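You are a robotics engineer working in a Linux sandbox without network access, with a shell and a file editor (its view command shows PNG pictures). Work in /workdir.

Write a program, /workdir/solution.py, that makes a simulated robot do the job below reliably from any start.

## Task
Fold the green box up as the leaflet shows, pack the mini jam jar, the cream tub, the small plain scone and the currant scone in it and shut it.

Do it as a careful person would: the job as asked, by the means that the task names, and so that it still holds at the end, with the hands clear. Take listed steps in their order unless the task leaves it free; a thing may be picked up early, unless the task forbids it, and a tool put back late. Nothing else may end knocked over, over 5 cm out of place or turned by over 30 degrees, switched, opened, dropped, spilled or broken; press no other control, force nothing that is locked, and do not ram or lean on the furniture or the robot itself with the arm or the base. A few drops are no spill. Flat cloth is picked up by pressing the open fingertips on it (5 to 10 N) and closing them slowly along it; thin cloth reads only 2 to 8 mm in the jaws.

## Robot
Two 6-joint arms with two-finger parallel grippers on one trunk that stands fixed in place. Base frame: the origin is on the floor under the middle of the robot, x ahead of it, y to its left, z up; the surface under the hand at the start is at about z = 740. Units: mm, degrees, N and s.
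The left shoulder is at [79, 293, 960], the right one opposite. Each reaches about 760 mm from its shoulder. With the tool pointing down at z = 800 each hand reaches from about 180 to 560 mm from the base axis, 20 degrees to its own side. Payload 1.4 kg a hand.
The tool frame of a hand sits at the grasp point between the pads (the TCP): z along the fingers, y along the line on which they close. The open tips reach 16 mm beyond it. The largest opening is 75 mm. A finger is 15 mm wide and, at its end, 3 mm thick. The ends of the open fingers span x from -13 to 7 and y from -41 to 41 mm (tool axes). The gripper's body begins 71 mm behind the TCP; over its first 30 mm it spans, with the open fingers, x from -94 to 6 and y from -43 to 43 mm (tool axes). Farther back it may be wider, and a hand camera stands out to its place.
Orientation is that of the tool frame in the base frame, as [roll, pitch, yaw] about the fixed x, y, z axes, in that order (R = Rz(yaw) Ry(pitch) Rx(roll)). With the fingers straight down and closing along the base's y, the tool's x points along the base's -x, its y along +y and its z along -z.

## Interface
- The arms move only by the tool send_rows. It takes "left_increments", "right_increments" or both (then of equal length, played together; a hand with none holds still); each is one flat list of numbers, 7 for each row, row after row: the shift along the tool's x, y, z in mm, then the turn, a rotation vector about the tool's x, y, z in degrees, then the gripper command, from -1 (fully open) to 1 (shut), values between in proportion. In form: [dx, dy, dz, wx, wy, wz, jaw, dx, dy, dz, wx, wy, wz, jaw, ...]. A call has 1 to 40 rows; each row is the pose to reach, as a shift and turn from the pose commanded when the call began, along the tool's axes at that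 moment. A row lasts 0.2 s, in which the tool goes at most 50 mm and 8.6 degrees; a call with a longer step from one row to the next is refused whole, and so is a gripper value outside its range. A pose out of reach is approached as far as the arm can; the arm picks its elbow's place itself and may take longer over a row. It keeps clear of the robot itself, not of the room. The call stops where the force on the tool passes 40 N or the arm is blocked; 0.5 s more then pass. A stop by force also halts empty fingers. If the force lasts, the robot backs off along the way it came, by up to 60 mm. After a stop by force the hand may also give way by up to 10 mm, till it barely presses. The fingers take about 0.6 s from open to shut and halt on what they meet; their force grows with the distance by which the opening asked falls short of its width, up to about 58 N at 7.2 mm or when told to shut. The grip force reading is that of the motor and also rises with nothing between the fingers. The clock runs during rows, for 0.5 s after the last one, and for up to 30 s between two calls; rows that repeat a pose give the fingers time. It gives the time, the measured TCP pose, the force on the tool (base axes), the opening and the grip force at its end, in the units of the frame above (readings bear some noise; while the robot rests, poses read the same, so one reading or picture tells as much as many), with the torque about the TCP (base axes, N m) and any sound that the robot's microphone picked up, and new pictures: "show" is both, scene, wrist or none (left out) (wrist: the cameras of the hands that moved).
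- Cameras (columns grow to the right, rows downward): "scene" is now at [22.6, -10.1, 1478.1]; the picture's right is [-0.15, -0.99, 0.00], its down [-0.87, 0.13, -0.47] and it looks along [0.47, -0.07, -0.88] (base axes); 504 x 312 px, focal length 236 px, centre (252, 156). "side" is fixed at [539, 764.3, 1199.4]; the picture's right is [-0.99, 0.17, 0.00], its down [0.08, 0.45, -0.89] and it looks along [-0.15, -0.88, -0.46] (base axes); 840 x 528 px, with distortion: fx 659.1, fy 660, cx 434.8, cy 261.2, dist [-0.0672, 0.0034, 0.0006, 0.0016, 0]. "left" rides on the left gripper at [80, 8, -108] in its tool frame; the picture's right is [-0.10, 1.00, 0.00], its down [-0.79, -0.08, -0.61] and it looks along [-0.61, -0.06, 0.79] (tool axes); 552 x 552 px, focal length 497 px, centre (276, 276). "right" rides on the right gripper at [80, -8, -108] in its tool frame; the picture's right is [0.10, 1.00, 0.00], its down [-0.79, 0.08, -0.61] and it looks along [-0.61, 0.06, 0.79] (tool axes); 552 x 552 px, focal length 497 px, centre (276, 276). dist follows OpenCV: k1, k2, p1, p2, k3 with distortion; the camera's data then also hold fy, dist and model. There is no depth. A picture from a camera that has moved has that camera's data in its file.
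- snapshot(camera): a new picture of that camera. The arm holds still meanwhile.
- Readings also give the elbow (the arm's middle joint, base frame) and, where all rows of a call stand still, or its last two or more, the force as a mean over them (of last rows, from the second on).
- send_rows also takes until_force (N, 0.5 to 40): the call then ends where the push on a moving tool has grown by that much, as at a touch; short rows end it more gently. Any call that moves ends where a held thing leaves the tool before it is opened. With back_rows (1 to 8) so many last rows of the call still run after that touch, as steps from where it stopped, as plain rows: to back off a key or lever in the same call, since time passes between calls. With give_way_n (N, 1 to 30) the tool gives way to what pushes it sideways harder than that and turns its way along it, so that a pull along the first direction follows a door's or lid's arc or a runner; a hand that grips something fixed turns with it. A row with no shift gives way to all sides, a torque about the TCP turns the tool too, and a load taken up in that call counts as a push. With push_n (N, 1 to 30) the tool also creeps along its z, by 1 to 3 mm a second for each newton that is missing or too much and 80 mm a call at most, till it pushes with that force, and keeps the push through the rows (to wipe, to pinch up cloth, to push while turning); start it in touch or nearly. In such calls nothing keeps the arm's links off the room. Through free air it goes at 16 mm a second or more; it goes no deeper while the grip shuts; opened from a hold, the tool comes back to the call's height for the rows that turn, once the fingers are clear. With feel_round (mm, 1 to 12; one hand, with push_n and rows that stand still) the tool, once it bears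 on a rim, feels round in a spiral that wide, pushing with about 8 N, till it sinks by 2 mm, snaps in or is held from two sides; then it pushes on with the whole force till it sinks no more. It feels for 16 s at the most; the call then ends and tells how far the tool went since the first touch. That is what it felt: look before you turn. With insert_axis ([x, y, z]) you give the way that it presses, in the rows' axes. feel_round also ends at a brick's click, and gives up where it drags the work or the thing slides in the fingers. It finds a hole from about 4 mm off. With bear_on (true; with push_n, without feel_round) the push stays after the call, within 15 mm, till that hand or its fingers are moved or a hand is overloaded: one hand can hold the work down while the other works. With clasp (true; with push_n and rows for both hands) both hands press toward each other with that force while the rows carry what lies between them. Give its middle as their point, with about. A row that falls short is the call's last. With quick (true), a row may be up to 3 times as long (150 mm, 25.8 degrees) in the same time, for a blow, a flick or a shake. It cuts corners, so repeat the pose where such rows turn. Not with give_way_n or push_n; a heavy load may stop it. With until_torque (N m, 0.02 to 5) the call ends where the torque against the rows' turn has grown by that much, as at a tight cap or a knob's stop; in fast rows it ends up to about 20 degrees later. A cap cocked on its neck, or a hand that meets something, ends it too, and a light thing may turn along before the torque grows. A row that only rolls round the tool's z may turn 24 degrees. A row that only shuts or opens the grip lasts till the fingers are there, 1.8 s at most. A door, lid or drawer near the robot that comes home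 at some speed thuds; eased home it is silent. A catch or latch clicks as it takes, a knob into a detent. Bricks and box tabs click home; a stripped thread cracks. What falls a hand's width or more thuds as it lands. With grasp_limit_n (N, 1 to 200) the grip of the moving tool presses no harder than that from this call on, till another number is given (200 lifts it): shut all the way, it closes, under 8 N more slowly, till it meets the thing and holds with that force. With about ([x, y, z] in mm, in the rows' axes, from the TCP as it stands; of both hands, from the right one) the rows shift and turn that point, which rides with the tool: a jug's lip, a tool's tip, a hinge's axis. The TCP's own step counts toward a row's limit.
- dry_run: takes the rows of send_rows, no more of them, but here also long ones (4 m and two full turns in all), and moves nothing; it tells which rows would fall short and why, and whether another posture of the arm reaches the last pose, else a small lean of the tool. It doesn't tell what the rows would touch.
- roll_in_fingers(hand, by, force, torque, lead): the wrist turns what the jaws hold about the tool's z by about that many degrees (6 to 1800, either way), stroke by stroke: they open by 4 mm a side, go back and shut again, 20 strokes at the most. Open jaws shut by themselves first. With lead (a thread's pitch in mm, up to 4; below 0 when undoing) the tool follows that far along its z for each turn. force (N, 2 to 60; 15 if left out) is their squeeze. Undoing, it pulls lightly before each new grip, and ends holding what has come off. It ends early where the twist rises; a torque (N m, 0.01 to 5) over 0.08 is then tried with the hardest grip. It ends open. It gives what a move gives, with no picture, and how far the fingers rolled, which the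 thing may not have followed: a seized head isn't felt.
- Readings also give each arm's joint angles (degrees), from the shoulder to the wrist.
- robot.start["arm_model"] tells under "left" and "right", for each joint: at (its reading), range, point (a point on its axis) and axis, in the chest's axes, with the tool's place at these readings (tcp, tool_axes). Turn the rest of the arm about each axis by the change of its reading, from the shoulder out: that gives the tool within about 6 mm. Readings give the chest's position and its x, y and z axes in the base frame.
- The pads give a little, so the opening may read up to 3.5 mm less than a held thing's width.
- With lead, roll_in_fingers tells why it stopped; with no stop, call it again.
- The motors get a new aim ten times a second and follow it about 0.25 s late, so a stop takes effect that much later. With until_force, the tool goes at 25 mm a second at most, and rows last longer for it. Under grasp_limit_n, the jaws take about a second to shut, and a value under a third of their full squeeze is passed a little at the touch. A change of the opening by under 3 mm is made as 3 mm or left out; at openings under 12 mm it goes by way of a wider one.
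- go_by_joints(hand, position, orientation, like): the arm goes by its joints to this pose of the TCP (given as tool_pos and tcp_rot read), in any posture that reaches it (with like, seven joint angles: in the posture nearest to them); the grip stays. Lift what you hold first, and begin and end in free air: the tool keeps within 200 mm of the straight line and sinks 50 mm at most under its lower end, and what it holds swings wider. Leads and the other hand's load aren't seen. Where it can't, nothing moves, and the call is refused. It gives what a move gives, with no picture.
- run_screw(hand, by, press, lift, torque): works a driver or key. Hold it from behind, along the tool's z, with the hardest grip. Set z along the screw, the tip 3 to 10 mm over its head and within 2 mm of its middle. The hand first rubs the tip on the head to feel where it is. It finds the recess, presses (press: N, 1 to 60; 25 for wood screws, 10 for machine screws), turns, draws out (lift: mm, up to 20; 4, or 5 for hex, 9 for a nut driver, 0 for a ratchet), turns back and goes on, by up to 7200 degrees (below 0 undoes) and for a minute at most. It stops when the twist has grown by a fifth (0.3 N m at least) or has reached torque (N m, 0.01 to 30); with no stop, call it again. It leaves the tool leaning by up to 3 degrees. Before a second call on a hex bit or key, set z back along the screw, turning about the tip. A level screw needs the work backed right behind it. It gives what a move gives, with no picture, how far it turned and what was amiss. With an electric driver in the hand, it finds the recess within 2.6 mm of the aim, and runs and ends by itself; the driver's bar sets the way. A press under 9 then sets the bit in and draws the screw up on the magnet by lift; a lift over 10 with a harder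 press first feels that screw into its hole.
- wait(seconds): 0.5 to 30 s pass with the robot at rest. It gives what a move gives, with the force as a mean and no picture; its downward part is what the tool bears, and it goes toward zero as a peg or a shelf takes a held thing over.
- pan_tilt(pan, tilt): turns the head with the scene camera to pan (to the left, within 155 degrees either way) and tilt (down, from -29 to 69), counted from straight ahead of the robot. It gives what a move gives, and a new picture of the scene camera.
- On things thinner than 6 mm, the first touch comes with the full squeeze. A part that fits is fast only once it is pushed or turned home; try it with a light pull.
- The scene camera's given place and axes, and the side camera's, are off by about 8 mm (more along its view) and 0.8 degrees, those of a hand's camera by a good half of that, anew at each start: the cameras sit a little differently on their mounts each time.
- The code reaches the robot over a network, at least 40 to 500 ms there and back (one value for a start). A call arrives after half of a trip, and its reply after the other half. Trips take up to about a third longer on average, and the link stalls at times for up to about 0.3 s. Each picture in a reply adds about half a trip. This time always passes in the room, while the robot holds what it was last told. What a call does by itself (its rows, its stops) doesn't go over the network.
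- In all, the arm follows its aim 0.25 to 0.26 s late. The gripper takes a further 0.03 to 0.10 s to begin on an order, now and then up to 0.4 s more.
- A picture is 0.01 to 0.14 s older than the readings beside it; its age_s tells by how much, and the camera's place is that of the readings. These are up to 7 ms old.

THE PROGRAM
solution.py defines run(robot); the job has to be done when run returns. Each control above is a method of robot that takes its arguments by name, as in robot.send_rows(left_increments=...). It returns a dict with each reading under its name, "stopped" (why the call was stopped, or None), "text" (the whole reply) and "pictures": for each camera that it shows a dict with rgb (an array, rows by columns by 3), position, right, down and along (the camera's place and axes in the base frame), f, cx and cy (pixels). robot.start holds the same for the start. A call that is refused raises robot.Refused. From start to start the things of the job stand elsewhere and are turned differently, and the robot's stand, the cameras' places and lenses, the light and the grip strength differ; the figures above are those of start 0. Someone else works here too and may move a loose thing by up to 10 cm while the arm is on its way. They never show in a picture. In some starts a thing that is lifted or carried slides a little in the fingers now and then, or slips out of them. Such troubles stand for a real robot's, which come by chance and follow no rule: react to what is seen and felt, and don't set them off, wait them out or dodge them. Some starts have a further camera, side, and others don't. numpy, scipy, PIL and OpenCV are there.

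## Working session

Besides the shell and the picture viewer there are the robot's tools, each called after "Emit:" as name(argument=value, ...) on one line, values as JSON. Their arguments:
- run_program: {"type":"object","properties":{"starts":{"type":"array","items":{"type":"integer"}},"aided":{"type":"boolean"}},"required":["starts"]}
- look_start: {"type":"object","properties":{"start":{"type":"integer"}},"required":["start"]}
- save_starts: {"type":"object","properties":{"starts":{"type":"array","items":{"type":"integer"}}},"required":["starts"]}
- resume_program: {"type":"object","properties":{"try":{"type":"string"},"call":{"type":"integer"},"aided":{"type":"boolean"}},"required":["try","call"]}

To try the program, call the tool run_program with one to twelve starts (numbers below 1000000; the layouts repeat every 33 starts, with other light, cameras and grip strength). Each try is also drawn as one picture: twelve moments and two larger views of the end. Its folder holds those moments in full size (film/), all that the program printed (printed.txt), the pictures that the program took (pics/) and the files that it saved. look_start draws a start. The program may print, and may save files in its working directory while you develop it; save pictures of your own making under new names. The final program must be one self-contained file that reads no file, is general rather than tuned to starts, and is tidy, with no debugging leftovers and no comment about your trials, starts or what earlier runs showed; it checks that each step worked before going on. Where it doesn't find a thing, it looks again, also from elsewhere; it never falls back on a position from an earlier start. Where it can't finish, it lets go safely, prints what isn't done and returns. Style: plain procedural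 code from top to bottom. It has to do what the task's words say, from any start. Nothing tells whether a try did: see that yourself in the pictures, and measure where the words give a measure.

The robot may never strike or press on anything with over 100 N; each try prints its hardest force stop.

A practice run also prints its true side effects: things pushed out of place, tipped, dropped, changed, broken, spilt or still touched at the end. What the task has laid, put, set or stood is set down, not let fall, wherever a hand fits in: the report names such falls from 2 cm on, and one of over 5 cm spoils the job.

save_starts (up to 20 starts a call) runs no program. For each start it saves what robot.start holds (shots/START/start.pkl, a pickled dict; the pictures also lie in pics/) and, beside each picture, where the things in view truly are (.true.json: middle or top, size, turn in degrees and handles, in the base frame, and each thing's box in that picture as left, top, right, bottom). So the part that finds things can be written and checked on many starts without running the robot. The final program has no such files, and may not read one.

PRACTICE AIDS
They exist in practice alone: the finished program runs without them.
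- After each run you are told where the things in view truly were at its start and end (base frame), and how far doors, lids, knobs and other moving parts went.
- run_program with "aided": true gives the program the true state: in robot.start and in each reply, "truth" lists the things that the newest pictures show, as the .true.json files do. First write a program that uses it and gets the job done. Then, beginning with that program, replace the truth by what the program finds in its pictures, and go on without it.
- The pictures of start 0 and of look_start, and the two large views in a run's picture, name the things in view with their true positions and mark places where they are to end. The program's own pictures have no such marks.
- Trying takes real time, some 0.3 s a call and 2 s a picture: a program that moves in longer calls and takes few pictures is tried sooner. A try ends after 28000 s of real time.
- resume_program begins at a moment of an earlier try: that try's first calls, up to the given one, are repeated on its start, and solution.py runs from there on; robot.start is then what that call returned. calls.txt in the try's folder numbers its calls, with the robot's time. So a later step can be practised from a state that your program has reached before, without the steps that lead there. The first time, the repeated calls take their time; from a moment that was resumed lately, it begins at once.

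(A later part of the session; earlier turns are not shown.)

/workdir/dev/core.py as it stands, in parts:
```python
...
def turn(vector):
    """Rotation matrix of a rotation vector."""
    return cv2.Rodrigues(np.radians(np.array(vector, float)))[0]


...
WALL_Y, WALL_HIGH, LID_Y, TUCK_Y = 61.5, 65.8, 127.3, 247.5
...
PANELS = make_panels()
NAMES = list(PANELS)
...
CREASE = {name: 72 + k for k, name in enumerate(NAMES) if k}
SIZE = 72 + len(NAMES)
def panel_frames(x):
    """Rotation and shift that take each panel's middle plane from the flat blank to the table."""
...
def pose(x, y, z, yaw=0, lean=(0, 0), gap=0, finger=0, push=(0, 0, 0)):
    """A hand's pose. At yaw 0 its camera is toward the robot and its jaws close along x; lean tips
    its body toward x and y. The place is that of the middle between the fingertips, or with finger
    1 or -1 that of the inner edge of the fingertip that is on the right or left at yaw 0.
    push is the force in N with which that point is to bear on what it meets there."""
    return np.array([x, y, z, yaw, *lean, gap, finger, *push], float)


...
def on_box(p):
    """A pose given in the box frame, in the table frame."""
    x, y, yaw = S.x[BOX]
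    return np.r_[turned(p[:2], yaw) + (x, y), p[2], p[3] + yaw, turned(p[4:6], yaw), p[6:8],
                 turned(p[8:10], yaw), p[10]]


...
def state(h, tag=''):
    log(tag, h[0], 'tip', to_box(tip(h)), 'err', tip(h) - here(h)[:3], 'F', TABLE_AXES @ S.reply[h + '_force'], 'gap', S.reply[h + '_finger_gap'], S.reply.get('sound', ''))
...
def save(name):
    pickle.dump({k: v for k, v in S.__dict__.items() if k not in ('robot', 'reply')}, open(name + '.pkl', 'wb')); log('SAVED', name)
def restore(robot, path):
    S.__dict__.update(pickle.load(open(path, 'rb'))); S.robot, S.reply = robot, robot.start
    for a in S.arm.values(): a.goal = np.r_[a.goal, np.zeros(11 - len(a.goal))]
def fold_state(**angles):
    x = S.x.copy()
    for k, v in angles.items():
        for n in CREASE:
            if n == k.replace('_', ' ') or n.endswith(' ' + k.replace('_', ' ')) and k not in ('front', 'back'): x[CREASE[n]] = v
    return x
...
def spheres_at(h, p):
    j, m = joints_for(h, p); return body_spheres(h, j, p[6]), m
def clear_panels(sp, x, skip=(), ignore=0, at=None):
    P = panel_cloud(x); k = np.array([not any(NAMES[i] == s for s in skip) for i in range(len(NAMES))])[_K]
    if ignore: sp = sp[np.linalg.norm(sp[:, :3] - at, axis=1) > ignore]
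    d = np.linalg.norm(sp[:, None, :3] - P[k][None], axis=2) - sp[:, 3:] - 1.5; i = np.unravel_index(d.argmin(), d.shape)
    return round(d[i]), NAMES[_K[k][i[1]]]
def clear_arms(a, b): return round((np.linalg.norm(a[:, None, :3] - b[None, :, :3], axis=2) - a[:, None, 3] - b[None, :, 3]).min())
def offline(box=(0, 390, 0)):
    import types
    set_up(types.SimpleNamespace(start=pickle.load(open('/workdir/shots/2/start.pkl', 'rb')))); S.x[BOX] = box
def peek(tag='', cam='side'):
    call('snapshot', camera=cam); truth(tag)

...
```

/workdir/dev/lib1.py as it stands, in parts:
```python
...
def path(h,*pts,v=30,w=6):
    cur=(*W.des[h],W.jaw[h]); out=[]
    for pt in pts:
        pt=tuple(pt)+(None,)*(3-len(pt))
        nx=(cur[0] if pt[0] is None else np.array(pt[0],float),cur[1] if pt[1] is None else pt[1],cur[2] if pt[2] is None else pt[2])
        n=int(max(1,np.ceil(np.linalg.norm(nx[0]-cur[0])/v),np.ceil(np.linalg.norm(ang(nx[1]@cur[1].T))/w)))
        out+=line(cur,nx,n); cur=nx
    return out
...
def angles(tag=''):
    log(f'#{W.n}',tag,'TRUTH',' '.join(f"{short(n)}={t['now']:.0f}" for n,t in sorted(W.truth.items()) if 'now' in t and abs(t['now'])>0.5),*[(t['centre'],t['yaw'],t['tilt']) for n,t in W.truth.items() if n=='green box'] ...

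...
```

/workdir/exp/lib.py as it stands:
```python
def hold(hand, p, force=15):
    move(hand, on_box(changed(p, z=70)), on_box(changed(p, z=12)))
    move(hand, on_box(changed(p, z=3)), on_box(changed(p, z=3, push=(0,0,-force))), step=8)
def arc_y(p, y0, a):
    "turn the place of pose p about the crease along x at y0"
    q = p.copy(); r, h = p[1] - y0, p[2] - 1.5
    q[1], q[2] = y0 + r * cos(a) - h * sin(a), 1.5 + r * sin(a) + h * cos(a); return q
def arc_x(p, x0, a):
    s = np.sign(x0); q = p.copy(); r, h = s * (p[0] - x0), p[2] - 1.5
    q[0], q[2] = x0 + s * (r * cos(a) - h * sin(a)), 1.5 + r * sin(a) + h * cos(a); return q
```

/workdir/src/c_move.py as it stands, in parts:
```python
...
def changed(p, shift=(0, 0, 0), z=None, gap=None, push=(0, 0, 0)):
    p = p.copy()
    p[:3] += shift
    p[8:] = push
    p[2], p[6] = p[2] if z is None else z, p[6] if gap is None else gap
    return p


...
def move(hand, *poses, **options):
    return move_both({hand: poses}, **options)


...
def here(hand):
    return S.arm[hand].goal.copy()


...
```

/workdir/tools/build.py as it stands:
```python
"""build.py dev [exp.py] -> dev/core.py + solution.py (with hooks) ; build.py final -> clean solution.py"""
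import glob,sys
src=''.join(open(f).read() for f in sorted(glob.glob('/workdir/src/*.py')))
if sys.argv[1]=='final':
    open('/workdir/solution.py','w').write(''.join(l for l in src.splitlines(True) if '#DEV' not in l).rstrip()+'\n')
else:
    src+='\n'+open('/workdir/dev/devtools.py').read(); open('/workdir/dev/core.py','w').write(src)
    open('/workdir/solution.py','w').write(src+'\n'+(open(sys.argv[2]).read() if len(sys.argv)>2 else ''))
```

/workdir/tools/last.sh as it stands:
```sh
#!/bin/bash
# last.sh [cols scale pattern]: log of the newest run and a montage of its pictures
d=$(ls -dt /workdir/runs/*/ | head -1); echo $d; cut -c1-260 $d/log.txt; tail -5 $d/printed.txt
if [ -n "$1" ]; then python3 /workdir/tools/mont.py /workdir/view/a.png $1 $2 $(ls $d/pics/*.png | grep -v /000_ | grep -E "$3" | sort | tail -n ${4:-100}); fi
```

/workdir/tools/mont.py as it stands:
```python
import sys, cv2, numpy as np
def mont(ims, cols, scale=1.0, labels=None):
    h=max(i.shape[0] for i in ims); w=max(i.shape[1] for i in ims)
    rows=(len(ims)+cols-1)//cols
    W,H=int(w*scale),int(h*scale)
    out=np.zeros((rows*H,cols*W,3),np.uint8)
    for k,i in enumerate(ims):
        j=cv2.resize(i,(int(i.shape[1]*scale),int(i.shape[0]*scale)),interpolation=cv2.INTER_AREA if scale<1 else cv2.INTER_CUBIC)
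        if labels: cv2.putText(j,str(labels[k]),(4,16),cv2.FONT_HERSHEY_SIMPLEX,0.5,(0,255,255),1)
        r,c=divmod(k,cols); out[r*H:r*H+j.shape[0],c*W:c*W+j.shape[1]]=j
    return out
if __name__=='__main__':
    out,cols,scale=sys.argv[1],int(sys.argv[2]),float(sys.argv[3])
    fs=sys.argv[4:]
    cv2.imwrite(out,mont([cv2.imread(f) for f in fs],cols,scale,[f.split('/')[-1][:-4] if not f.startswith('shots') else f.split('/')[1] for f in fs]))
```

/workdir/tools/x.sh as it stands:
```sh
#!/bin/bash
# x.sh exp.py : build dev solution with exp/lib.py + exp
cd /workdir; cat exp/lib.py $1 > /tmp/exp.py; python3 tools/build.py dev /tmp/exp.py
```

Emit:
resume_program(try="017_start2", call=26, aided=true)

```text
start 2: the program ran to its end; ended at 83 s after 21 calls; force stops 0; side effects: tea box is still touched; tea box right dust is still touched; picture: runs/020_start2/film.png
truly, at the start (base frame, mm): green box middle [388.0, -44.0, 742.0], turned -90.0 degrees; mini jam jar middle [568.0, -282.0, 761.0], turned -25.0 degrees; green box inside top [392.0, -44.0, 743.0], turned -90.0 degrees; cream tub middle [515.0, -431.0, 757.0], turned -10.0 degrees; small plain scone middle [658.0, 192.0, 758.0], turned 87.0 degrees; currant scone middle [363.0, 282.0, 758.0], turned 44.0 degrees; green box right front ear middle [295.0, -171.0, 742.0], turned to -0.0 degrees (shut 90.0, open 0.0); green box left front ear middle [295.0, 84.0, 742.0], turned to -0.0 degrees (shut 90.0, open 0.0); green box right outer wall middle [389.0, -180.0, 742.0], turned to 0.0 degrees (shut 90.0, open 0.0); green box right wall top middle [389.0, -216.0, 742.0], turned to -0.0 degrees (shut 90.0, open 0.0); green box right inner wall middle [389.0, -252.0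, 742.0], turned to -0.0 degrees (shut 90.0, open 0.0); green box front wall middle [294.0, -44.0, 742.0], turned to -0.0 degrees (shut 90.0, open 0.0); green box left outer wall middle [388.0, 93.0, 742.0], turned to 0.0 degrees (shut 90.0, open 0.0); green box right back ear middle [482.0, -171.0, 742.0], turned to -0.0 degrees (shut 90.0, open 0.0); green box left wall top middle [388.0, 129.0, 742.0], turned to -0.0 degrees (shut 90.0, open 0.0); green box left inner wall middle [388.0, 165.0, 742.0], turned to -0.0 degrees (shut 90.0, open 0.0)
truly, at the end (base frame, mm): green box middle [389.0, -44.0, 741.0], turned -90.0 degrees; mini jam jar middle [568.0, -282.0, 761.0], turned -25.0 degrees; green box inside top [393.0, -44.0, 743.0], turned -90.0 degrees; cream tub middle [515.0, -431.0, 757.0], turned -10.0 degrees; small plain scone middle [658.0, 192.0, 758.0], turned 87.0 degrees; currant scone middle [363.0, 282.0, 758.0], turned 44.0 degrees; green box right lid wing middle [577.0, -159.0, 754.0], turned to 8.8 degrees (shut 90.0, open 0.0); green box left outer wall middle [388.0, 93.0, 742.0], turned to 0.0 degrees (shut 90.0, open 0.0); green box left back ear middle [481.0, 84.0, 743.0], turned to 0.0 degrees (shut 90.0, open 0.0); green box right back ear middle [483.0, -171.0, 743.0], turned to 0.0 degrees (shut 90.0, open 0.0); green box back wall middle [483.0, -43.0, 743.0], turned to 3.3 degrees (shut 90.0, open 0.0); green box left wall top middle [388.0, 129.0, 742.0], turned to -0.0 degrees (shut 90.0, open 0.0); green box left front ear middle [295.0, 83.0, 742.0], turned to 0.0 degrees (shut 90.0, open 0.0); green box front wall middle [295.0, -44.0, 742.0], turned to 0.0 degrees (shut 90.0, open 0.0); green box lid middle [576.0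, -43.0, 750.0], turned to 1.1 degrees (shut 90.0, open 0.0); green box left inner wall middle [388.0, 165.0, 742.0], turned to -0.0 degrees (shut 90.0, open 0.0)
truly, parts that move: green box right front ear turns from 90 (shut) to 0 (open) degrees: -0 at the start, -0 to -0 on the way, -0 at the end; green box left front ear turns from 90 (shut) to 0 (open) degrees: -0 at the start, -0 to -0 on the way, 0 at the end; green box right outer wall turns from 90 (shut) to 0 (open) degrees: 0 at the start, 0 to 0 on the way, 0 at the end; green box right wall top turns from 90 (shut) to 0 (open) degrees: -0 at the start, -0 to -0 on the way, -0 at the end; green box right inner wall turns from 90 (shut) to 0 (open) degrees: -0 at the start, -0 to -0 on the way, -0 at the end; green box front wall turns from 90 (shut) to 0 (open) degrees: -0 at the start, -0 to -0 on the way, 0 at the end; green box left outer wall turns from 90 (shut) to 0 (open) degrees: 0 at the start, 0 to 0 on the way, 0 at the end; green box right back ear turns from 90 (shut) to 0 (open) degrees: -0 at the start, -0 to -0 on the way, 0 at the end
```

```bash
cd /workdir; tools/last.sh 3 0.6 right 9
```

```text
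/workdir/runs/020_start2/
#28 hold l tip [-67.7  15.1  -0.9] err [-7.7 -4.9 -3.9] F [-1.4 -3.1 23.7] gap 0.0 
#28 SAVED b
#30 down r tip [155.9 196.9   2.4] err [ 1.5 -3.1  0.4] F [ 1.6 -1.9  4.3] gap 40.0 
#31  TRUTH  (44.0, 388.0, 741.0, 0.0, 0)
#32 pushed r tip [147.1 197.3   2.5] err [-0.3 -2.7  0.5] F [ 5.2 -6.4  3. ] gap 40.3 
#33  TRUTH  (44.0, 388.0, 741.0, 0.0, 0)
#34 0 r tip [147.  197.3   2.8] err [-0.4 -2.7  0.8] F [ 3.9 -4.3 -1.7] gap 40.3 
#35  TRUTH  (44.0, 388.0, 741.0, 0.0, 0)
#36 3 r tip [146.9 197.7   3.4] err [-0.5 -2.3 -1.6] F [ 2.6  5.6 -0.6] gap 40.3 
#37  TRUTH rWi=1 (44.0, 389.0, 741.0, 0.0, 0)
#38 6 r tip [146.8 198.    4.7] err [-0.6 -2.  -3.3] F [ 2.2  5.1 -1.3] gap 40.3 
#39  TRUTH rWi=2 (44.0, 389.0, 741.0, 0.0, 0)
#40 10 r tip [146.7 198.    6.8] err [-0.7 -2.  -5.2] F [ 2.5  4.3 -3.3] gap 40.3 
#41  TRUTH rWi=4 (44.0, 389.0, 741.0, 0.0, 0)
#42 14 r tip [146.3 198.1   9.2] err [-1.1 -1.9 -6.8] F [ 2.6  0.6 -2.4] gap 40.3 
#43  TRUTH Ba=1 rWi=5 (44.0, 389.0, 741.0, 0.0, 0)
#44 20 r tip [145.9 198.3  14.4] err [-1.5 -1.7 -7.6] F [ 3.   0.  -2.3] gap 40.1 
#45  TRUTH Ba=2 rWi=7 (44.0, 389.0, 741.0, 0.0, 0)
#46 26 r tip [145.3 197.8  20.4] err [-2.1 -2.2 -7.6] F [ 2.5  3.5 -3.8] gap 40.1 
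#47  TRUTH Ba=3 Li=1 rWi=9 (44.0, 389.0, 741.0, 0.0, 0)
```

View /workdir/view/a.png

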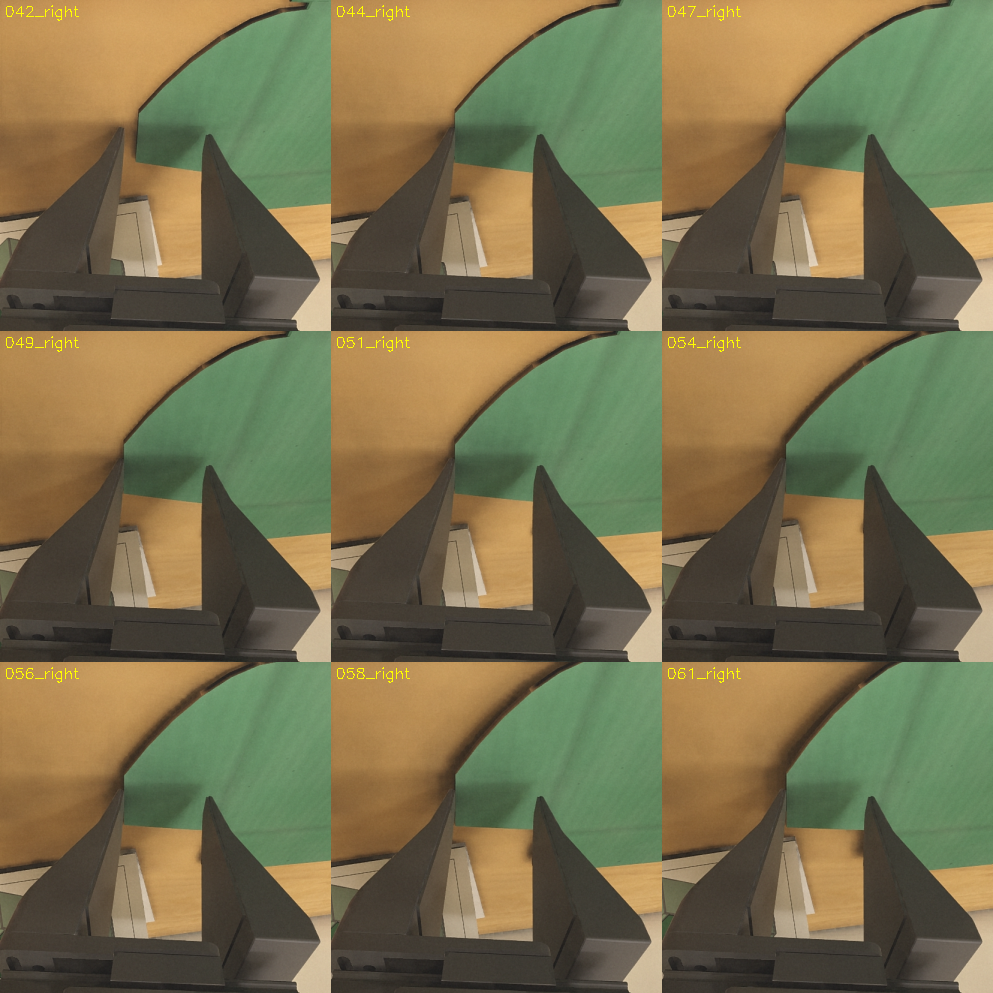

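```bash
cd /workdir
cat > tools/t.py <<'EOF'
import sys,time,itertools; sys.path.insert(0,'/workdir/dev')
from core import *
exec(open('/workdir/exp/lib.py').read())
offline((20,380,0))
states=[fold_state(back=a,lid=b) for a,b in ((0,0),(90,10),(100,10),(108,12))]
work=[spheres_at('right',on_box(arc_y(pose(75,258,0,0,(35,-25+a/6),40,1),WALL_Y,a))) for a in (10,60,90,105,118)]; print([round(w[1]) for w in work])
R=[]
for x,y,yaw,lx,ly in itertools.product((-85,),(-45,-15,15),(-120,-90,-60,-30,0,30),(-45,-30,-15),(-45,-30,-15,0)):
    if np.hypot(lx,ly)>50: continue
    p=on_box(pose(x,y,3,yaw,(lx,ly))); sp,m=spheres_at('left',p)
    if m<8: continue
    c=min(clear_panels(sp,s,ignore=30,at=p[:3]) for s in states); a=min(clear_arms(sp,w[0]) for w in work)
    R.append((min(c[0],a-10),c,a,x,y,yaw,lx,ly))
for y in (-45,-15,15):
    for r in sorted([r for r in R if r[4]==y])[::-1][:4]: print(r)
EOF
python3 tools/t.py
```

```text
[40, 37, 39, 42, 46]
(19, (19, 'left front ear'), 116, -85, -45, 0, -15, -45)
(19, (19, 'front'), 99, -85, -45, -30, -15, -45)
(18, (18, 'front'), 66, -85, -45, -90, -15, -30)
(17, (17, 'front'), 114, -85, -45, -90, -30, -30)
(15, (15, 'floor'), 74, -85, -15, -60, -15, -45)
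(14, (14, 'left outer'), 135, -85, -15, -120, -45, -15)
(14, (14, 'floor'), 112, -85, -15, -120, -30, -30)
(12, (12, 'floor'), 80, -85, -15, -90, -15, -45)
(11, (11, 'tuck'), 62, -85, 15, -90, -15, -45)
(4, (4, 'floor'), 77, -85, 15, -120, -15, -45)
(2, (2, 'left wing'), 131, -85, 15, -120, -45, -15)
(-11, (-11, 'left back ear'), 177, -85, 15, 30, -45, 0)
```

```bash
cd /workdir; cat >> exp/lib.py <<'EOF'
def let_go(hand, z=60):
    p = here(hand); move(hand, changed(p), changed(p, z=z), step=15)
def arc(p, name, a, tilt=0):
    "pose p (box frame, flat blank) swung about a crease of the floor; the push swings along"
    _, point, axis, _ = PANELS[name]; c = np.array([*point, 1.5]); R = turn(axis * a); q = p.copy()
    q[:3] = c + R @ (p[:3] - c); q[8:] = R @ p[8:]; q[4:6] += tilt * np.cross(axis, Z)[:2]; return q
EOF
cat > exp/e2.py <<'EOF'
def run(robot):
    restore(robot,'/workdir/runs/017_start2/a.pkl')
    hold('left',pose(-20,20,0,0,(-10,-10)),20); state('left','hold'); save('b')
    p=pose(87,260,3,0,(10,-33),40,1)
    move('right',on_box(changed(p,(12,0,60))),on_box(changed(p,(8,0,10))))
    move('right',on_box(changed(p,(8,0,0),push=(0,0,-2))),step=5); state('right','down')
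    move('right',on_box(changed(p,push=(-3,0,-1.5))),step=5); state('right','pushed'); peek('','right')
    for A in ((0,4,8),(12,16,20),(24,28,32,36)):
        move('right',*[on_box(arc(changed(p,push=(-3,0,.7)),'back',a)) for a in A],step=7); state('right',A); peek('','right')
    move('right',changed(here('right'),(25,0,0))); peek('released','right'); peek()
    save('c')
EOF
tools/x.sh exp/e2.py; python3 dev/fake.py | tail -3
```

```text
fake ok 41
```

Emit:
resume_program(try="017_start2", call=26, aided=true)

```text
start 2: the program ran to its end; ended at 80 s after 15 calls; force stops 0; side effects: tea box is still touched; picture: runs/021_start2/film.png
truly, at the start (base frame, mm): green box middle [388.0, -44.0, 742.0], turned -90.0 degrees; mini jam jar middle [568.0, -282.0, 761.0], turned -25.0 degrees; green box inside top [392.0, -44.0, 743.0], turned -90.0 degrees; cream tub middle [515.0, -431.0, 757.0], turned -10.0 degrees; small plain scone middle [658.0, 192.0, 758.0], turned 87.0 degrees; currant scone middle [363.0, 282.0, 758.0], turned 44.0 degrees; green box right front ear middle [295.0, -171.0, 742.0], turned to -0.0 degrees (shut 90.0, open 0.0); green box left front ear middle [295.0, 84.0, 742.0], turned to -0.0 degrees (shut 90.0, open 0.0); green box right outer wall middle [389.0, -180.0, 742.0], turned to 0.0 degrees (shut 90.0, open 0.0); green box right wall top middle [389.0, -216.0, 742.0], turned to -0.0 degrees (shut 90.0, open 0.0); green box right inner wall middle [389.0, -252.0, 742.0], turned to -0.0 degrees (shut 90.0, open 0.0); green box front wall middle [294.0, -44.0, 742.0], turned to -0.0 degrees (shut 90.0, open 0.0); green box left outer wall middle [388.0, 93.0, 742.0], turned to 0.0 degrees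 (shut 90.0, open 0.0); green box right back ear middle [482.0, -171.0, 742.0], turned to -0.0 degrees (shut 90.0, open 0.0); green box left wall top middle [388.0, 129.0, 742.0], turned to -0.0 degrees (shut 90.0, open 0.0); green box left inner wall middle [388.0, 165.0, 742.0], turned to -0.0 degrees (shut 90.0, open 0.0)
truly, at the end (base frame, mm): green box middle [388.0, -44.0, 741.0], turned -90.0 degrees; mini jam jar middle [568.0, -282.0, 761.0], turned -25.0 degrees; green box inside top [392.0, -44.0, 743.0], turned -90.0 degrees; cream tub middle [515.0, -431.0, 757.0], turned -10.0 degrees; small plain scone middle [658.0, 192.0, 758.0], turned 87.0 degrees; currant scone middle [363.0, 282.0, 758.0], turned 44.0 degrees; green box back wall middle [483.0, -43.0, 742.0], turned to 0.5 degrees (shut 90.0, open 0.0); green box front wall middle [294.0, -44.0, 742.0], turned to 0.0 degrees (shut 90.0, open 0.0); green box left outer wall middle [388.0, 93.0, 742.0], turned to 0.0 degrees (shut 90.0, open 0.0); green box left back ear middle [481.0, 84.0, 742.0], turned to 0.0 degrees (shut 90.0, open 0.0); green box right lid wing middle [577.0, -160.0, 742.0], turned to -0.0 degrees (shut 90.0, open 0.0); green box left wall top middle [388.0, 129.0, 742.0], turned to -0.0 degrees (shut 90.0, open 0.0); green box left front ear middle [295.0, 84.0, 742.0], turned to 0.0 degrees (shut 90.0, open 0.0); green box right outer wall middle [389.0, -180.0, 742.0], turned to 0.0 degrees (shut 90.0, open 0.0); green box lid middle [576.0, -43.0, 742.0], turned to -0.8 degrees (shut 90.0, open 0.0); green box right back ear middle [482.0, -171.0, 742.0], turned to 0.0 degrees (shut 90.0, open 0.0)
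truly, parts that move: green box right front ear turns from 90 (shut) to 0 (open) degrees: -0 at the start, -0 to -0 on the way, 0 at the end; green box left front ear turns from 90 (shut) to 0 (open) degrees: -0 at the start, -0 to -0 on the way, 0 at the end; green box right outer wall turns from 90 (shut) to 0 (open) degrees: 0 at the start, 0 to 0 on the way, 0 at the end; green box right wall top turns from 90 (shut) to 0 (open) degrees: -0 at the start, -0 to -0 on the way, -0 at the end; green box right inner wall turns from 90 (shut) to 0 (open) degrees: -0 at the start, -0 to -0 on the way, -0 at the end; green box front wall turns from 90 (shut) to 0 (open) degrees: -0 at the start, -0 to -0 on the way, 0 at the end; green box left outer wall turns from 90 (shut) to 0 (open) degrees: 0 at the start, 0 to 0 on the way, 0 at the end; green box right back ear turns from 90 (shut) to 0 (open) degrees: -0 at the start, -0 to -0 on the way, 0 at the end
```

```bash
cd /workdir; tools/last.sh 3 0.55 'right|side' 6
```

```text
/workdir/runs/021_start2/
#28 hold l tip [-22.6  18.9   1.8] err [-2.6 -1.1 -1.2] F [ 0.8 -1.9 22.3] gap 0.0 
#28 SAVED b
#30 down r tip [ 96.5 256.    2.6] err [ 1.5 -4.  -0.4] F [  4.2 -11.4   5.7] gap 39.1 
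#31 pushed r tip [ 85.9 255.8   2.7] err [-1.1 -4.2 -0.3] F [  7.  -11.4   3.9] gap 39.2 
#32  TRUTH  (44.0, 388.0, 741.0, 0.0, 0)
#33 (0, 4, 8) r tip [ 85.6 255.2  25.5] err [-1.3 -2.7 -5.1] F [ 1.4  4.4 -1.5] gap 39.2 
#34  TRUTH Ba=5 Li=3 (44.0, 388.0, 741.0, 0.0, 0)
#35 (12, 16, 20) r tip [ 66.  243.3  67.3] err [-21.   -4.3  -3.5] F [-1.7  5.3 -1.4] gap 39.1 
#36  TRUTH Li=-1 (44.0, 388.0, 741.0, 0.0, 0)
#37 (24, 28, 32, 36) r tip [ 64.4 217.7 119.4] err [-22.6  -3.5   0. ] F [ 1.7 -3.8 -2.5] gap 39.1 
#38  TRUTH Li=-1 (44.0, 388.0, 741.0, 0.0, 0)
#40 released TRUTH Li=-1 (44.0, 388.0, 741.0, 0.0, 0)
#41  TRUTH Li=-1 (44.0, 388.0, 741.0, 0.0, 0)
#41 SAVED c
```

```bash
cd /workdir; cat >> exp/lib.py <<'EOF'
def flat_to_box(point, name, **angles):
    x = np.zeros(SIZE)
    for k, v in angles.items(): x[CREASE[k.replace('_', ' ')]] = v
    R, t = panel_frames(x); k = NAMES.index(name); return R[k] @ (np.array(point) - (0, 0, 1.5)) + t[k], R[k]
EOF
cat > exp/e2.py <<'EOF'
def run(robot):
    restore(robot,'/workdir/runs/021_start2/b.pkl')
    for alpha,N,step,top in ((10,3,15,16),(10,5,7,16),(3,5,15,16),(20,5,15,16),(10,5,15,27)):
        p=pose(87,260,3,0,(alpha,-33),40,1)
        move('right',on_box(changed(p,(12,0,40))),on_box(changed(p,(8,0,10))))
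        move('right',on_box(changed(p,(8,0,0),push=(0,0,-2))),on_box(changed(p,push=(-3,0,-1.5))),on_box(changed(p,push=(-N,0,-.5))),step=5); state('right',(alpha,N,step))
        P=[]
        for a in np.linspace(0,top,5):
            q=p.copy(); q[:3],R=flat_to_box((87,256,1),'tuck',back=a,lid=min(a*.65,10)); q[:3]+=(0,4,2); q[8:]=R@(-N,0,.3+min(a/14,1)*.7); P.append(on_box(q))
        move('right',*P,step=step); state('right'); peek('','right')
        move('right',changed(here('right'),(25,0,0)))
    peek('released','right'); save('c')
EOF
tools/x.sh exp/e2.py
```

```text
(no output)
```

Emit:
resume_program(try="021_start2", call=28, aided=true)

```text
start 2: the program ran to its end; ended at 111 s after 26 calls; force stops 0; side effects: tea box is still touched; picture: runs/022_start2/film.png
truly, at the start (base frame, mm): green box middle [388.0, -44.0, 742.0], turned -90.0 degrees; mini jam jar middle [568.0, -282.0, 761.0], turned -25.0 degrees; green box inside top [392.0, -44.0, 743.0], turned -90.0 degrees; cream tub middle [515.0, -431.0, 757.0], turned -10.0 degrees; small plain scone middle [658.0, 192.0, 758.0], turned 87.0 degrees; currant scone middle [363.0, 282.0, 758.0], turned 44.0 degrees; green box right front ear middle [295.0, -171.0, 742.0], turned to -0.0 degrees (shut 90.0, open 0.0); green box left front ear middle [295.0, 84.0, 742.0], turned to -0.0 degrees (shut 90.0, open 0.0); green box right outer wall middle [389.0, -180.0, 742.0], turned to 0.0 degrees (shut 90.0, open 0.0); green box right wall top middle [389.0, -216.0, 742.0], turned to -0.0 degrees (shut 90.0, open 0.0); green box right inner wall middle [389.0, -252.0, 742.0], turned to -0.0 degrees (shut 90.0, open 0.0); green box front wall middle [294.0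, -44.0, 742.0], turned to -0.0 degrees (shut 90.0, open 0.0); green box left outer wall middle [388.0, 93.0, 742.0], turned to 0.0 degrees (shut 90.0, open 0.0); green box right back ear middle [482.0, -171.0, 742.0], turned to -0.0 degrees (shut 90.0, open 0.0); green box left wall top middle [388.0, 129.0, 742.0], turned to -0.0 degrees (shut 90.0, open 0.0); green box left inner wall middle [388.0, 165.0, 742.0], turned to -0.0 degrees (shut 90.0, open 0.0)
truly, at the end (base frame, mm): green box middle [391.0, -42.0, 741.0], turned -87.0 degrees; mini jam jar middle [568.0, -282.0, 761.0], turned -25.0 degrees; green box inside top [395.0, -42.0, 743.0], turned -87.0 degrees; cream tub middle [515.0, -431.0, 757.0], turned -10.0 degrees; small plain scone middle [658.0, 192.0, 758.0], turned 87.0 degrees; currant scone middle [363.0, 282.0, 758.0], turned 44.0 degrees; green box back wall middle [485.0, -37.0, 742.0], turned to 0.3 degrees (shut 90.0, open 0.0); green box front wall middle [297.0, -47.0, 742.0], turned to 0.1 degrees (shut 90.0, open 0.0); green box left outer wall middle [384.0, 94.0, 742.0], turned to 0.2 degrees (shut 90.0, open 0.0); green box right lid wing middle [585.0, -149.0, 742.0], turned to 1.1 degrees (shut 90.0, open 0.0); green box left back ear middle [477.0, 90.0, 742.0], turned to 0.0 degrees (shut 90.0, open 0.0); green box left wall top middle [382.0, 131.0, 742.0], turned to -0.0 degrees (shut 90.0, open 0.0); green box left front ear middle [291.0, 81.0, 742.0], turned to 0.0 degrees (shut 90.0, open 0.0); green box right outer wall middle [398.0, -178.0, 742.0], turned to 0.0 degrees (shut 90.0, open 0.0); green box lid middle [578.0, -32.0, 742.0], turned to -0.5 degrees (shut 90.0, open 0.0); green box right back ear middle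 [490.0, -164.0, 742.0], turned to 0.0 degrees (shut 90.0, open 0.0)
truly, parts that move: green box right front ear turns from 90 (shut) to 0 (open) degrees: -0 at the start, -0 to -0 on the way, 0 at the end; green box left front ear turns from 90 (shut) to 0 (open) degrees: -0 at the start, -0 to -0 on the way, 0 at the end; green box right outer wall turns from 90 (shut) to 0 (open) degrees: 0 at the start, 0 to 0.1 on the way, 0 at the end; green box right wall top turns from 90 (shut) to 0 (open) degrees: -0 at the start, -0 to -0 on the way, -0 at the end; green box right inner wall turns from 90 (shut) to 0 (open) degrees: -0 at the start, -0 to -0 on the way, -0 at the end; green box front wall turns from 90 (shut) to 0 (open) degrees: -0 at the start, -0 to 0.1 on the way, 0.1 at the end; green box left outer wall turns from 90 (shut) to 0 (open) degrees: 0 at the start, 0 to 0.2 on the way, 0.2 at the end; green box right back ear turns from 90 (shut) to 0 (open) degrees: -0 at the start, -0 to -0 on the way, 0 at the end
```

```bash
cd /workdir; tools/last.sh 3 0.55 'right|side' 6
```

```text
/workdir/runs/022_start2/
#30 (10, 3, 15) r tip [ 84.3 256.2   4.4] err [-2.7 -3.8  1.4] F [ 1.2  5.2 -0.9] gap 40.3 
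#31  r tip [ 61.4 245.2  83.3] err [-25.6   0.6   5.7] F [-2.7  6.6  0. ] gap 40.1 
#32  TRUTH  (43.0, 388.0, 741.0, 0.0, 0)
#35 (10, 5, 7) r tip [ 78.3 257.1   5.6] err [-8.7 -3.   2.6] F [ 2.4  7.7 -2.2] gap 40.5 
#36  r tip [ 45.6 240.3  85.7] err [-41.4  -4.4   8.1] F [-2.6  5.8 -1. ] gap 40.1 
#37  TRUTH Li=-1 Tu=1 (43.0, 389.0, 741.0, 2.0, 0)
#40 (3, 5, 15) r tip [ 79.7 259.8   3.2] err [-7.3 -0.2  0.2] F [ 3.7  5.5 -1.2] gap 40.5 
#41  r tip [ 44.9 240.4  78.2] err [-42.1  -4.3   0.6] F [-1.7  4.5 -1.2] gap 40.1 
#42  TRUTH rWi=1 (42.0, 390.0, 741.0, 2.0, 0)
#45 (20, 5, 15) r tip [ 78.4 256.    3.9] err [-8.6 -4.   0.9] F [ 4.1  5.5 -0.7] gap 40.5 
#46  r tip [ 44.5 239.1  89.5] err [-42.5  -5.6  11.8] F [-2.9  8.3 -1.1] gap 40.1 
#47  TRUTH Ba=1 Li=-1 rWi=1 (42.0, 390.0, 741.0, 3.0, 0)
#50 (10, 5, 15) r tip [ 76.3 255.1   4.9] err [-10.6  -4.9   1.9] F [  7.4 -10.6  -0.3] gap 40.5 
#51  r tip [ 47.8 224.3 116.6] err [-39.2  -2.9   6.2] F [-2.7 10.4 -0.5] gap 40.1 
#52  TRUTH rWi=1 (42.0, 391.0, 741.0, 3.0, 0)
#54 released TRUTH rWi=1 (42.0, 391.0, 741.0, 3.0, 0)
#54 SAVED c
```

```bash
cd /workdir
cat > tools/t.py <<'EOF'
import sys,time,itertools; sys.path.insert(0,'/workdir/dev')
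from core import *
exec(open('/workdir/exp/lib.py').read())
offline((20,380,0))
for wx,wyaw in ((60,90),(80,90),(60,60)):
    work=[spheres_at('right',on_box(arc(pose(wx,-127,0,wyaw,(0,-10),0,0),'front',a))) for a in (0,45,70)]; print(wx,wyaw,[round(w[1]) for w in work])
    R=[]
    for x,y,yaw,lx,ly in itertools.product((-60,-30,0),(45,),(-120,-90,-60,-30,0,30),(-30,-15,0),(-15,0,10)):
        p=on_box(pose(x,y,3,yaw,(lx,ly))); sp,m=spheres_at('left',p)
        if m<8: continue
        a=min(clear_arms(sp,w[0]) for w in work)
        R.append((a,round(m),x,y,yaw,lx,ly))
    for x in (-60,-30,0):
        print(sorted([r for r in R if r[2]==x and r[5]>=-15])[::-1][:3],sorted([r for r in R if r[2]==x])[::-1][:1])
EOF
python3 tools/t.py
```

```text
60 90 [49, 53, 54]
[(67, 29, -60, 45, -30, -15, 10), (60, 47, -60, 45, -30, -15, 0), (54, 31, -60, 45, -60, -15, 10)] [(94, 43, -60, 45, -30, -30, 10)]
[(46, 25, -30, 45, -30, -15, 10), (43, 44, -30, 45, -30, -15, 0), (36, 27, -30, 45, -60, -15, 10)] [(74, 42, -30, 45, -30, -30, 10)]
[(31, 29, 0, 45, 30, -15, 10), (26, 41, 0, 45, -30, -15, 0), (25, 19, 0, 45, -30, -15, 10)] [(56, 41, 0, 45, -30, -30, 10)]
80 90 [44, 49, 54]
[(82, 29, -60, 45, -30, -15, 10), (75, 47, -60, 45, -30, -15, 0), (69, 31, -60, 45, -60, -15, 10)] [(111, 43, -60, 45, -30, -30, 10)]
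[(62, 25, -30, 45, -30, -15, 10), (55, 44, -30, 45, -30, -15, 0), (48, 27, -30, 45, -60, -15, 10)] [(91, 42, -30, 45, -30, -30, 10)]
[(40, 19, 0, 45, -30, -15, 10), (38, 41, 0, 45, -30, -15, 0), (31, 29, 0, 45, 30, -15, 10)] [(71, 41, 0, 45, -30, -30, 10)]
60 60 [50, 56, 53]
[(58, 29, -60, 45, -30, -15, 10), (51, 30, -60, 45, 0, -15, 10), (49, 47, -60, 45, -30, -15, 0)] [(88, 43, -60, 45, -30, -30, 10)]
[(37, 25, -30, 45, -30, -15, 10), (31, 44, -30, 45, -30, -15, 0), (28, 27, -30, 45, 0, -15, 10)] [(67, 42, -30, 45, -30, -30, 10)]
[(17, 19, 0, 45, -30, -15, 10), (12, 41, 0, 45, -30, -15, 0), (3, 23, 0, 45, 0, -15, 10)] [(47, 41, 0, 45, -30, -30, 10)]
```

```bash
cd /workdir; ls; ls src exp dev tools; wc -l src/* exp/* dev/*.py
```

```text
dev
exp
pics
runs
shots
solution.py
src
start0
tools
view
dev:
__pycache__
body.py
core.py
devtools.py
fake.py
half.txt
kin.py
lib0.py
lib1.py
vis0.py

exp:
e1.py
e2.py
lib.py

src:
a_base.py
b_model.py
c_move.py
d_see.py

tools:
build.py
cal.py
cal2.py
cal3.py
fitall.py
geo.py
last.sh
mont.py
outl.py
t.py
x.sh
   53 src/a_base.py
  211 src/b_model.py
  166 src/c_move.py
  239 src/d_see.py
   29 exp/e1.py
   12 exp/e2.py
   20 exp/lib.py
   19 dev/body.py
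  728 dev/core.py
   58 dev/devtools.py
   19 dev/fake.py
   26 dev/kin.py
   63 dev/lib0.py
   93 dev/lib1.py
   50 dev/vis0.py
 1786 total
```

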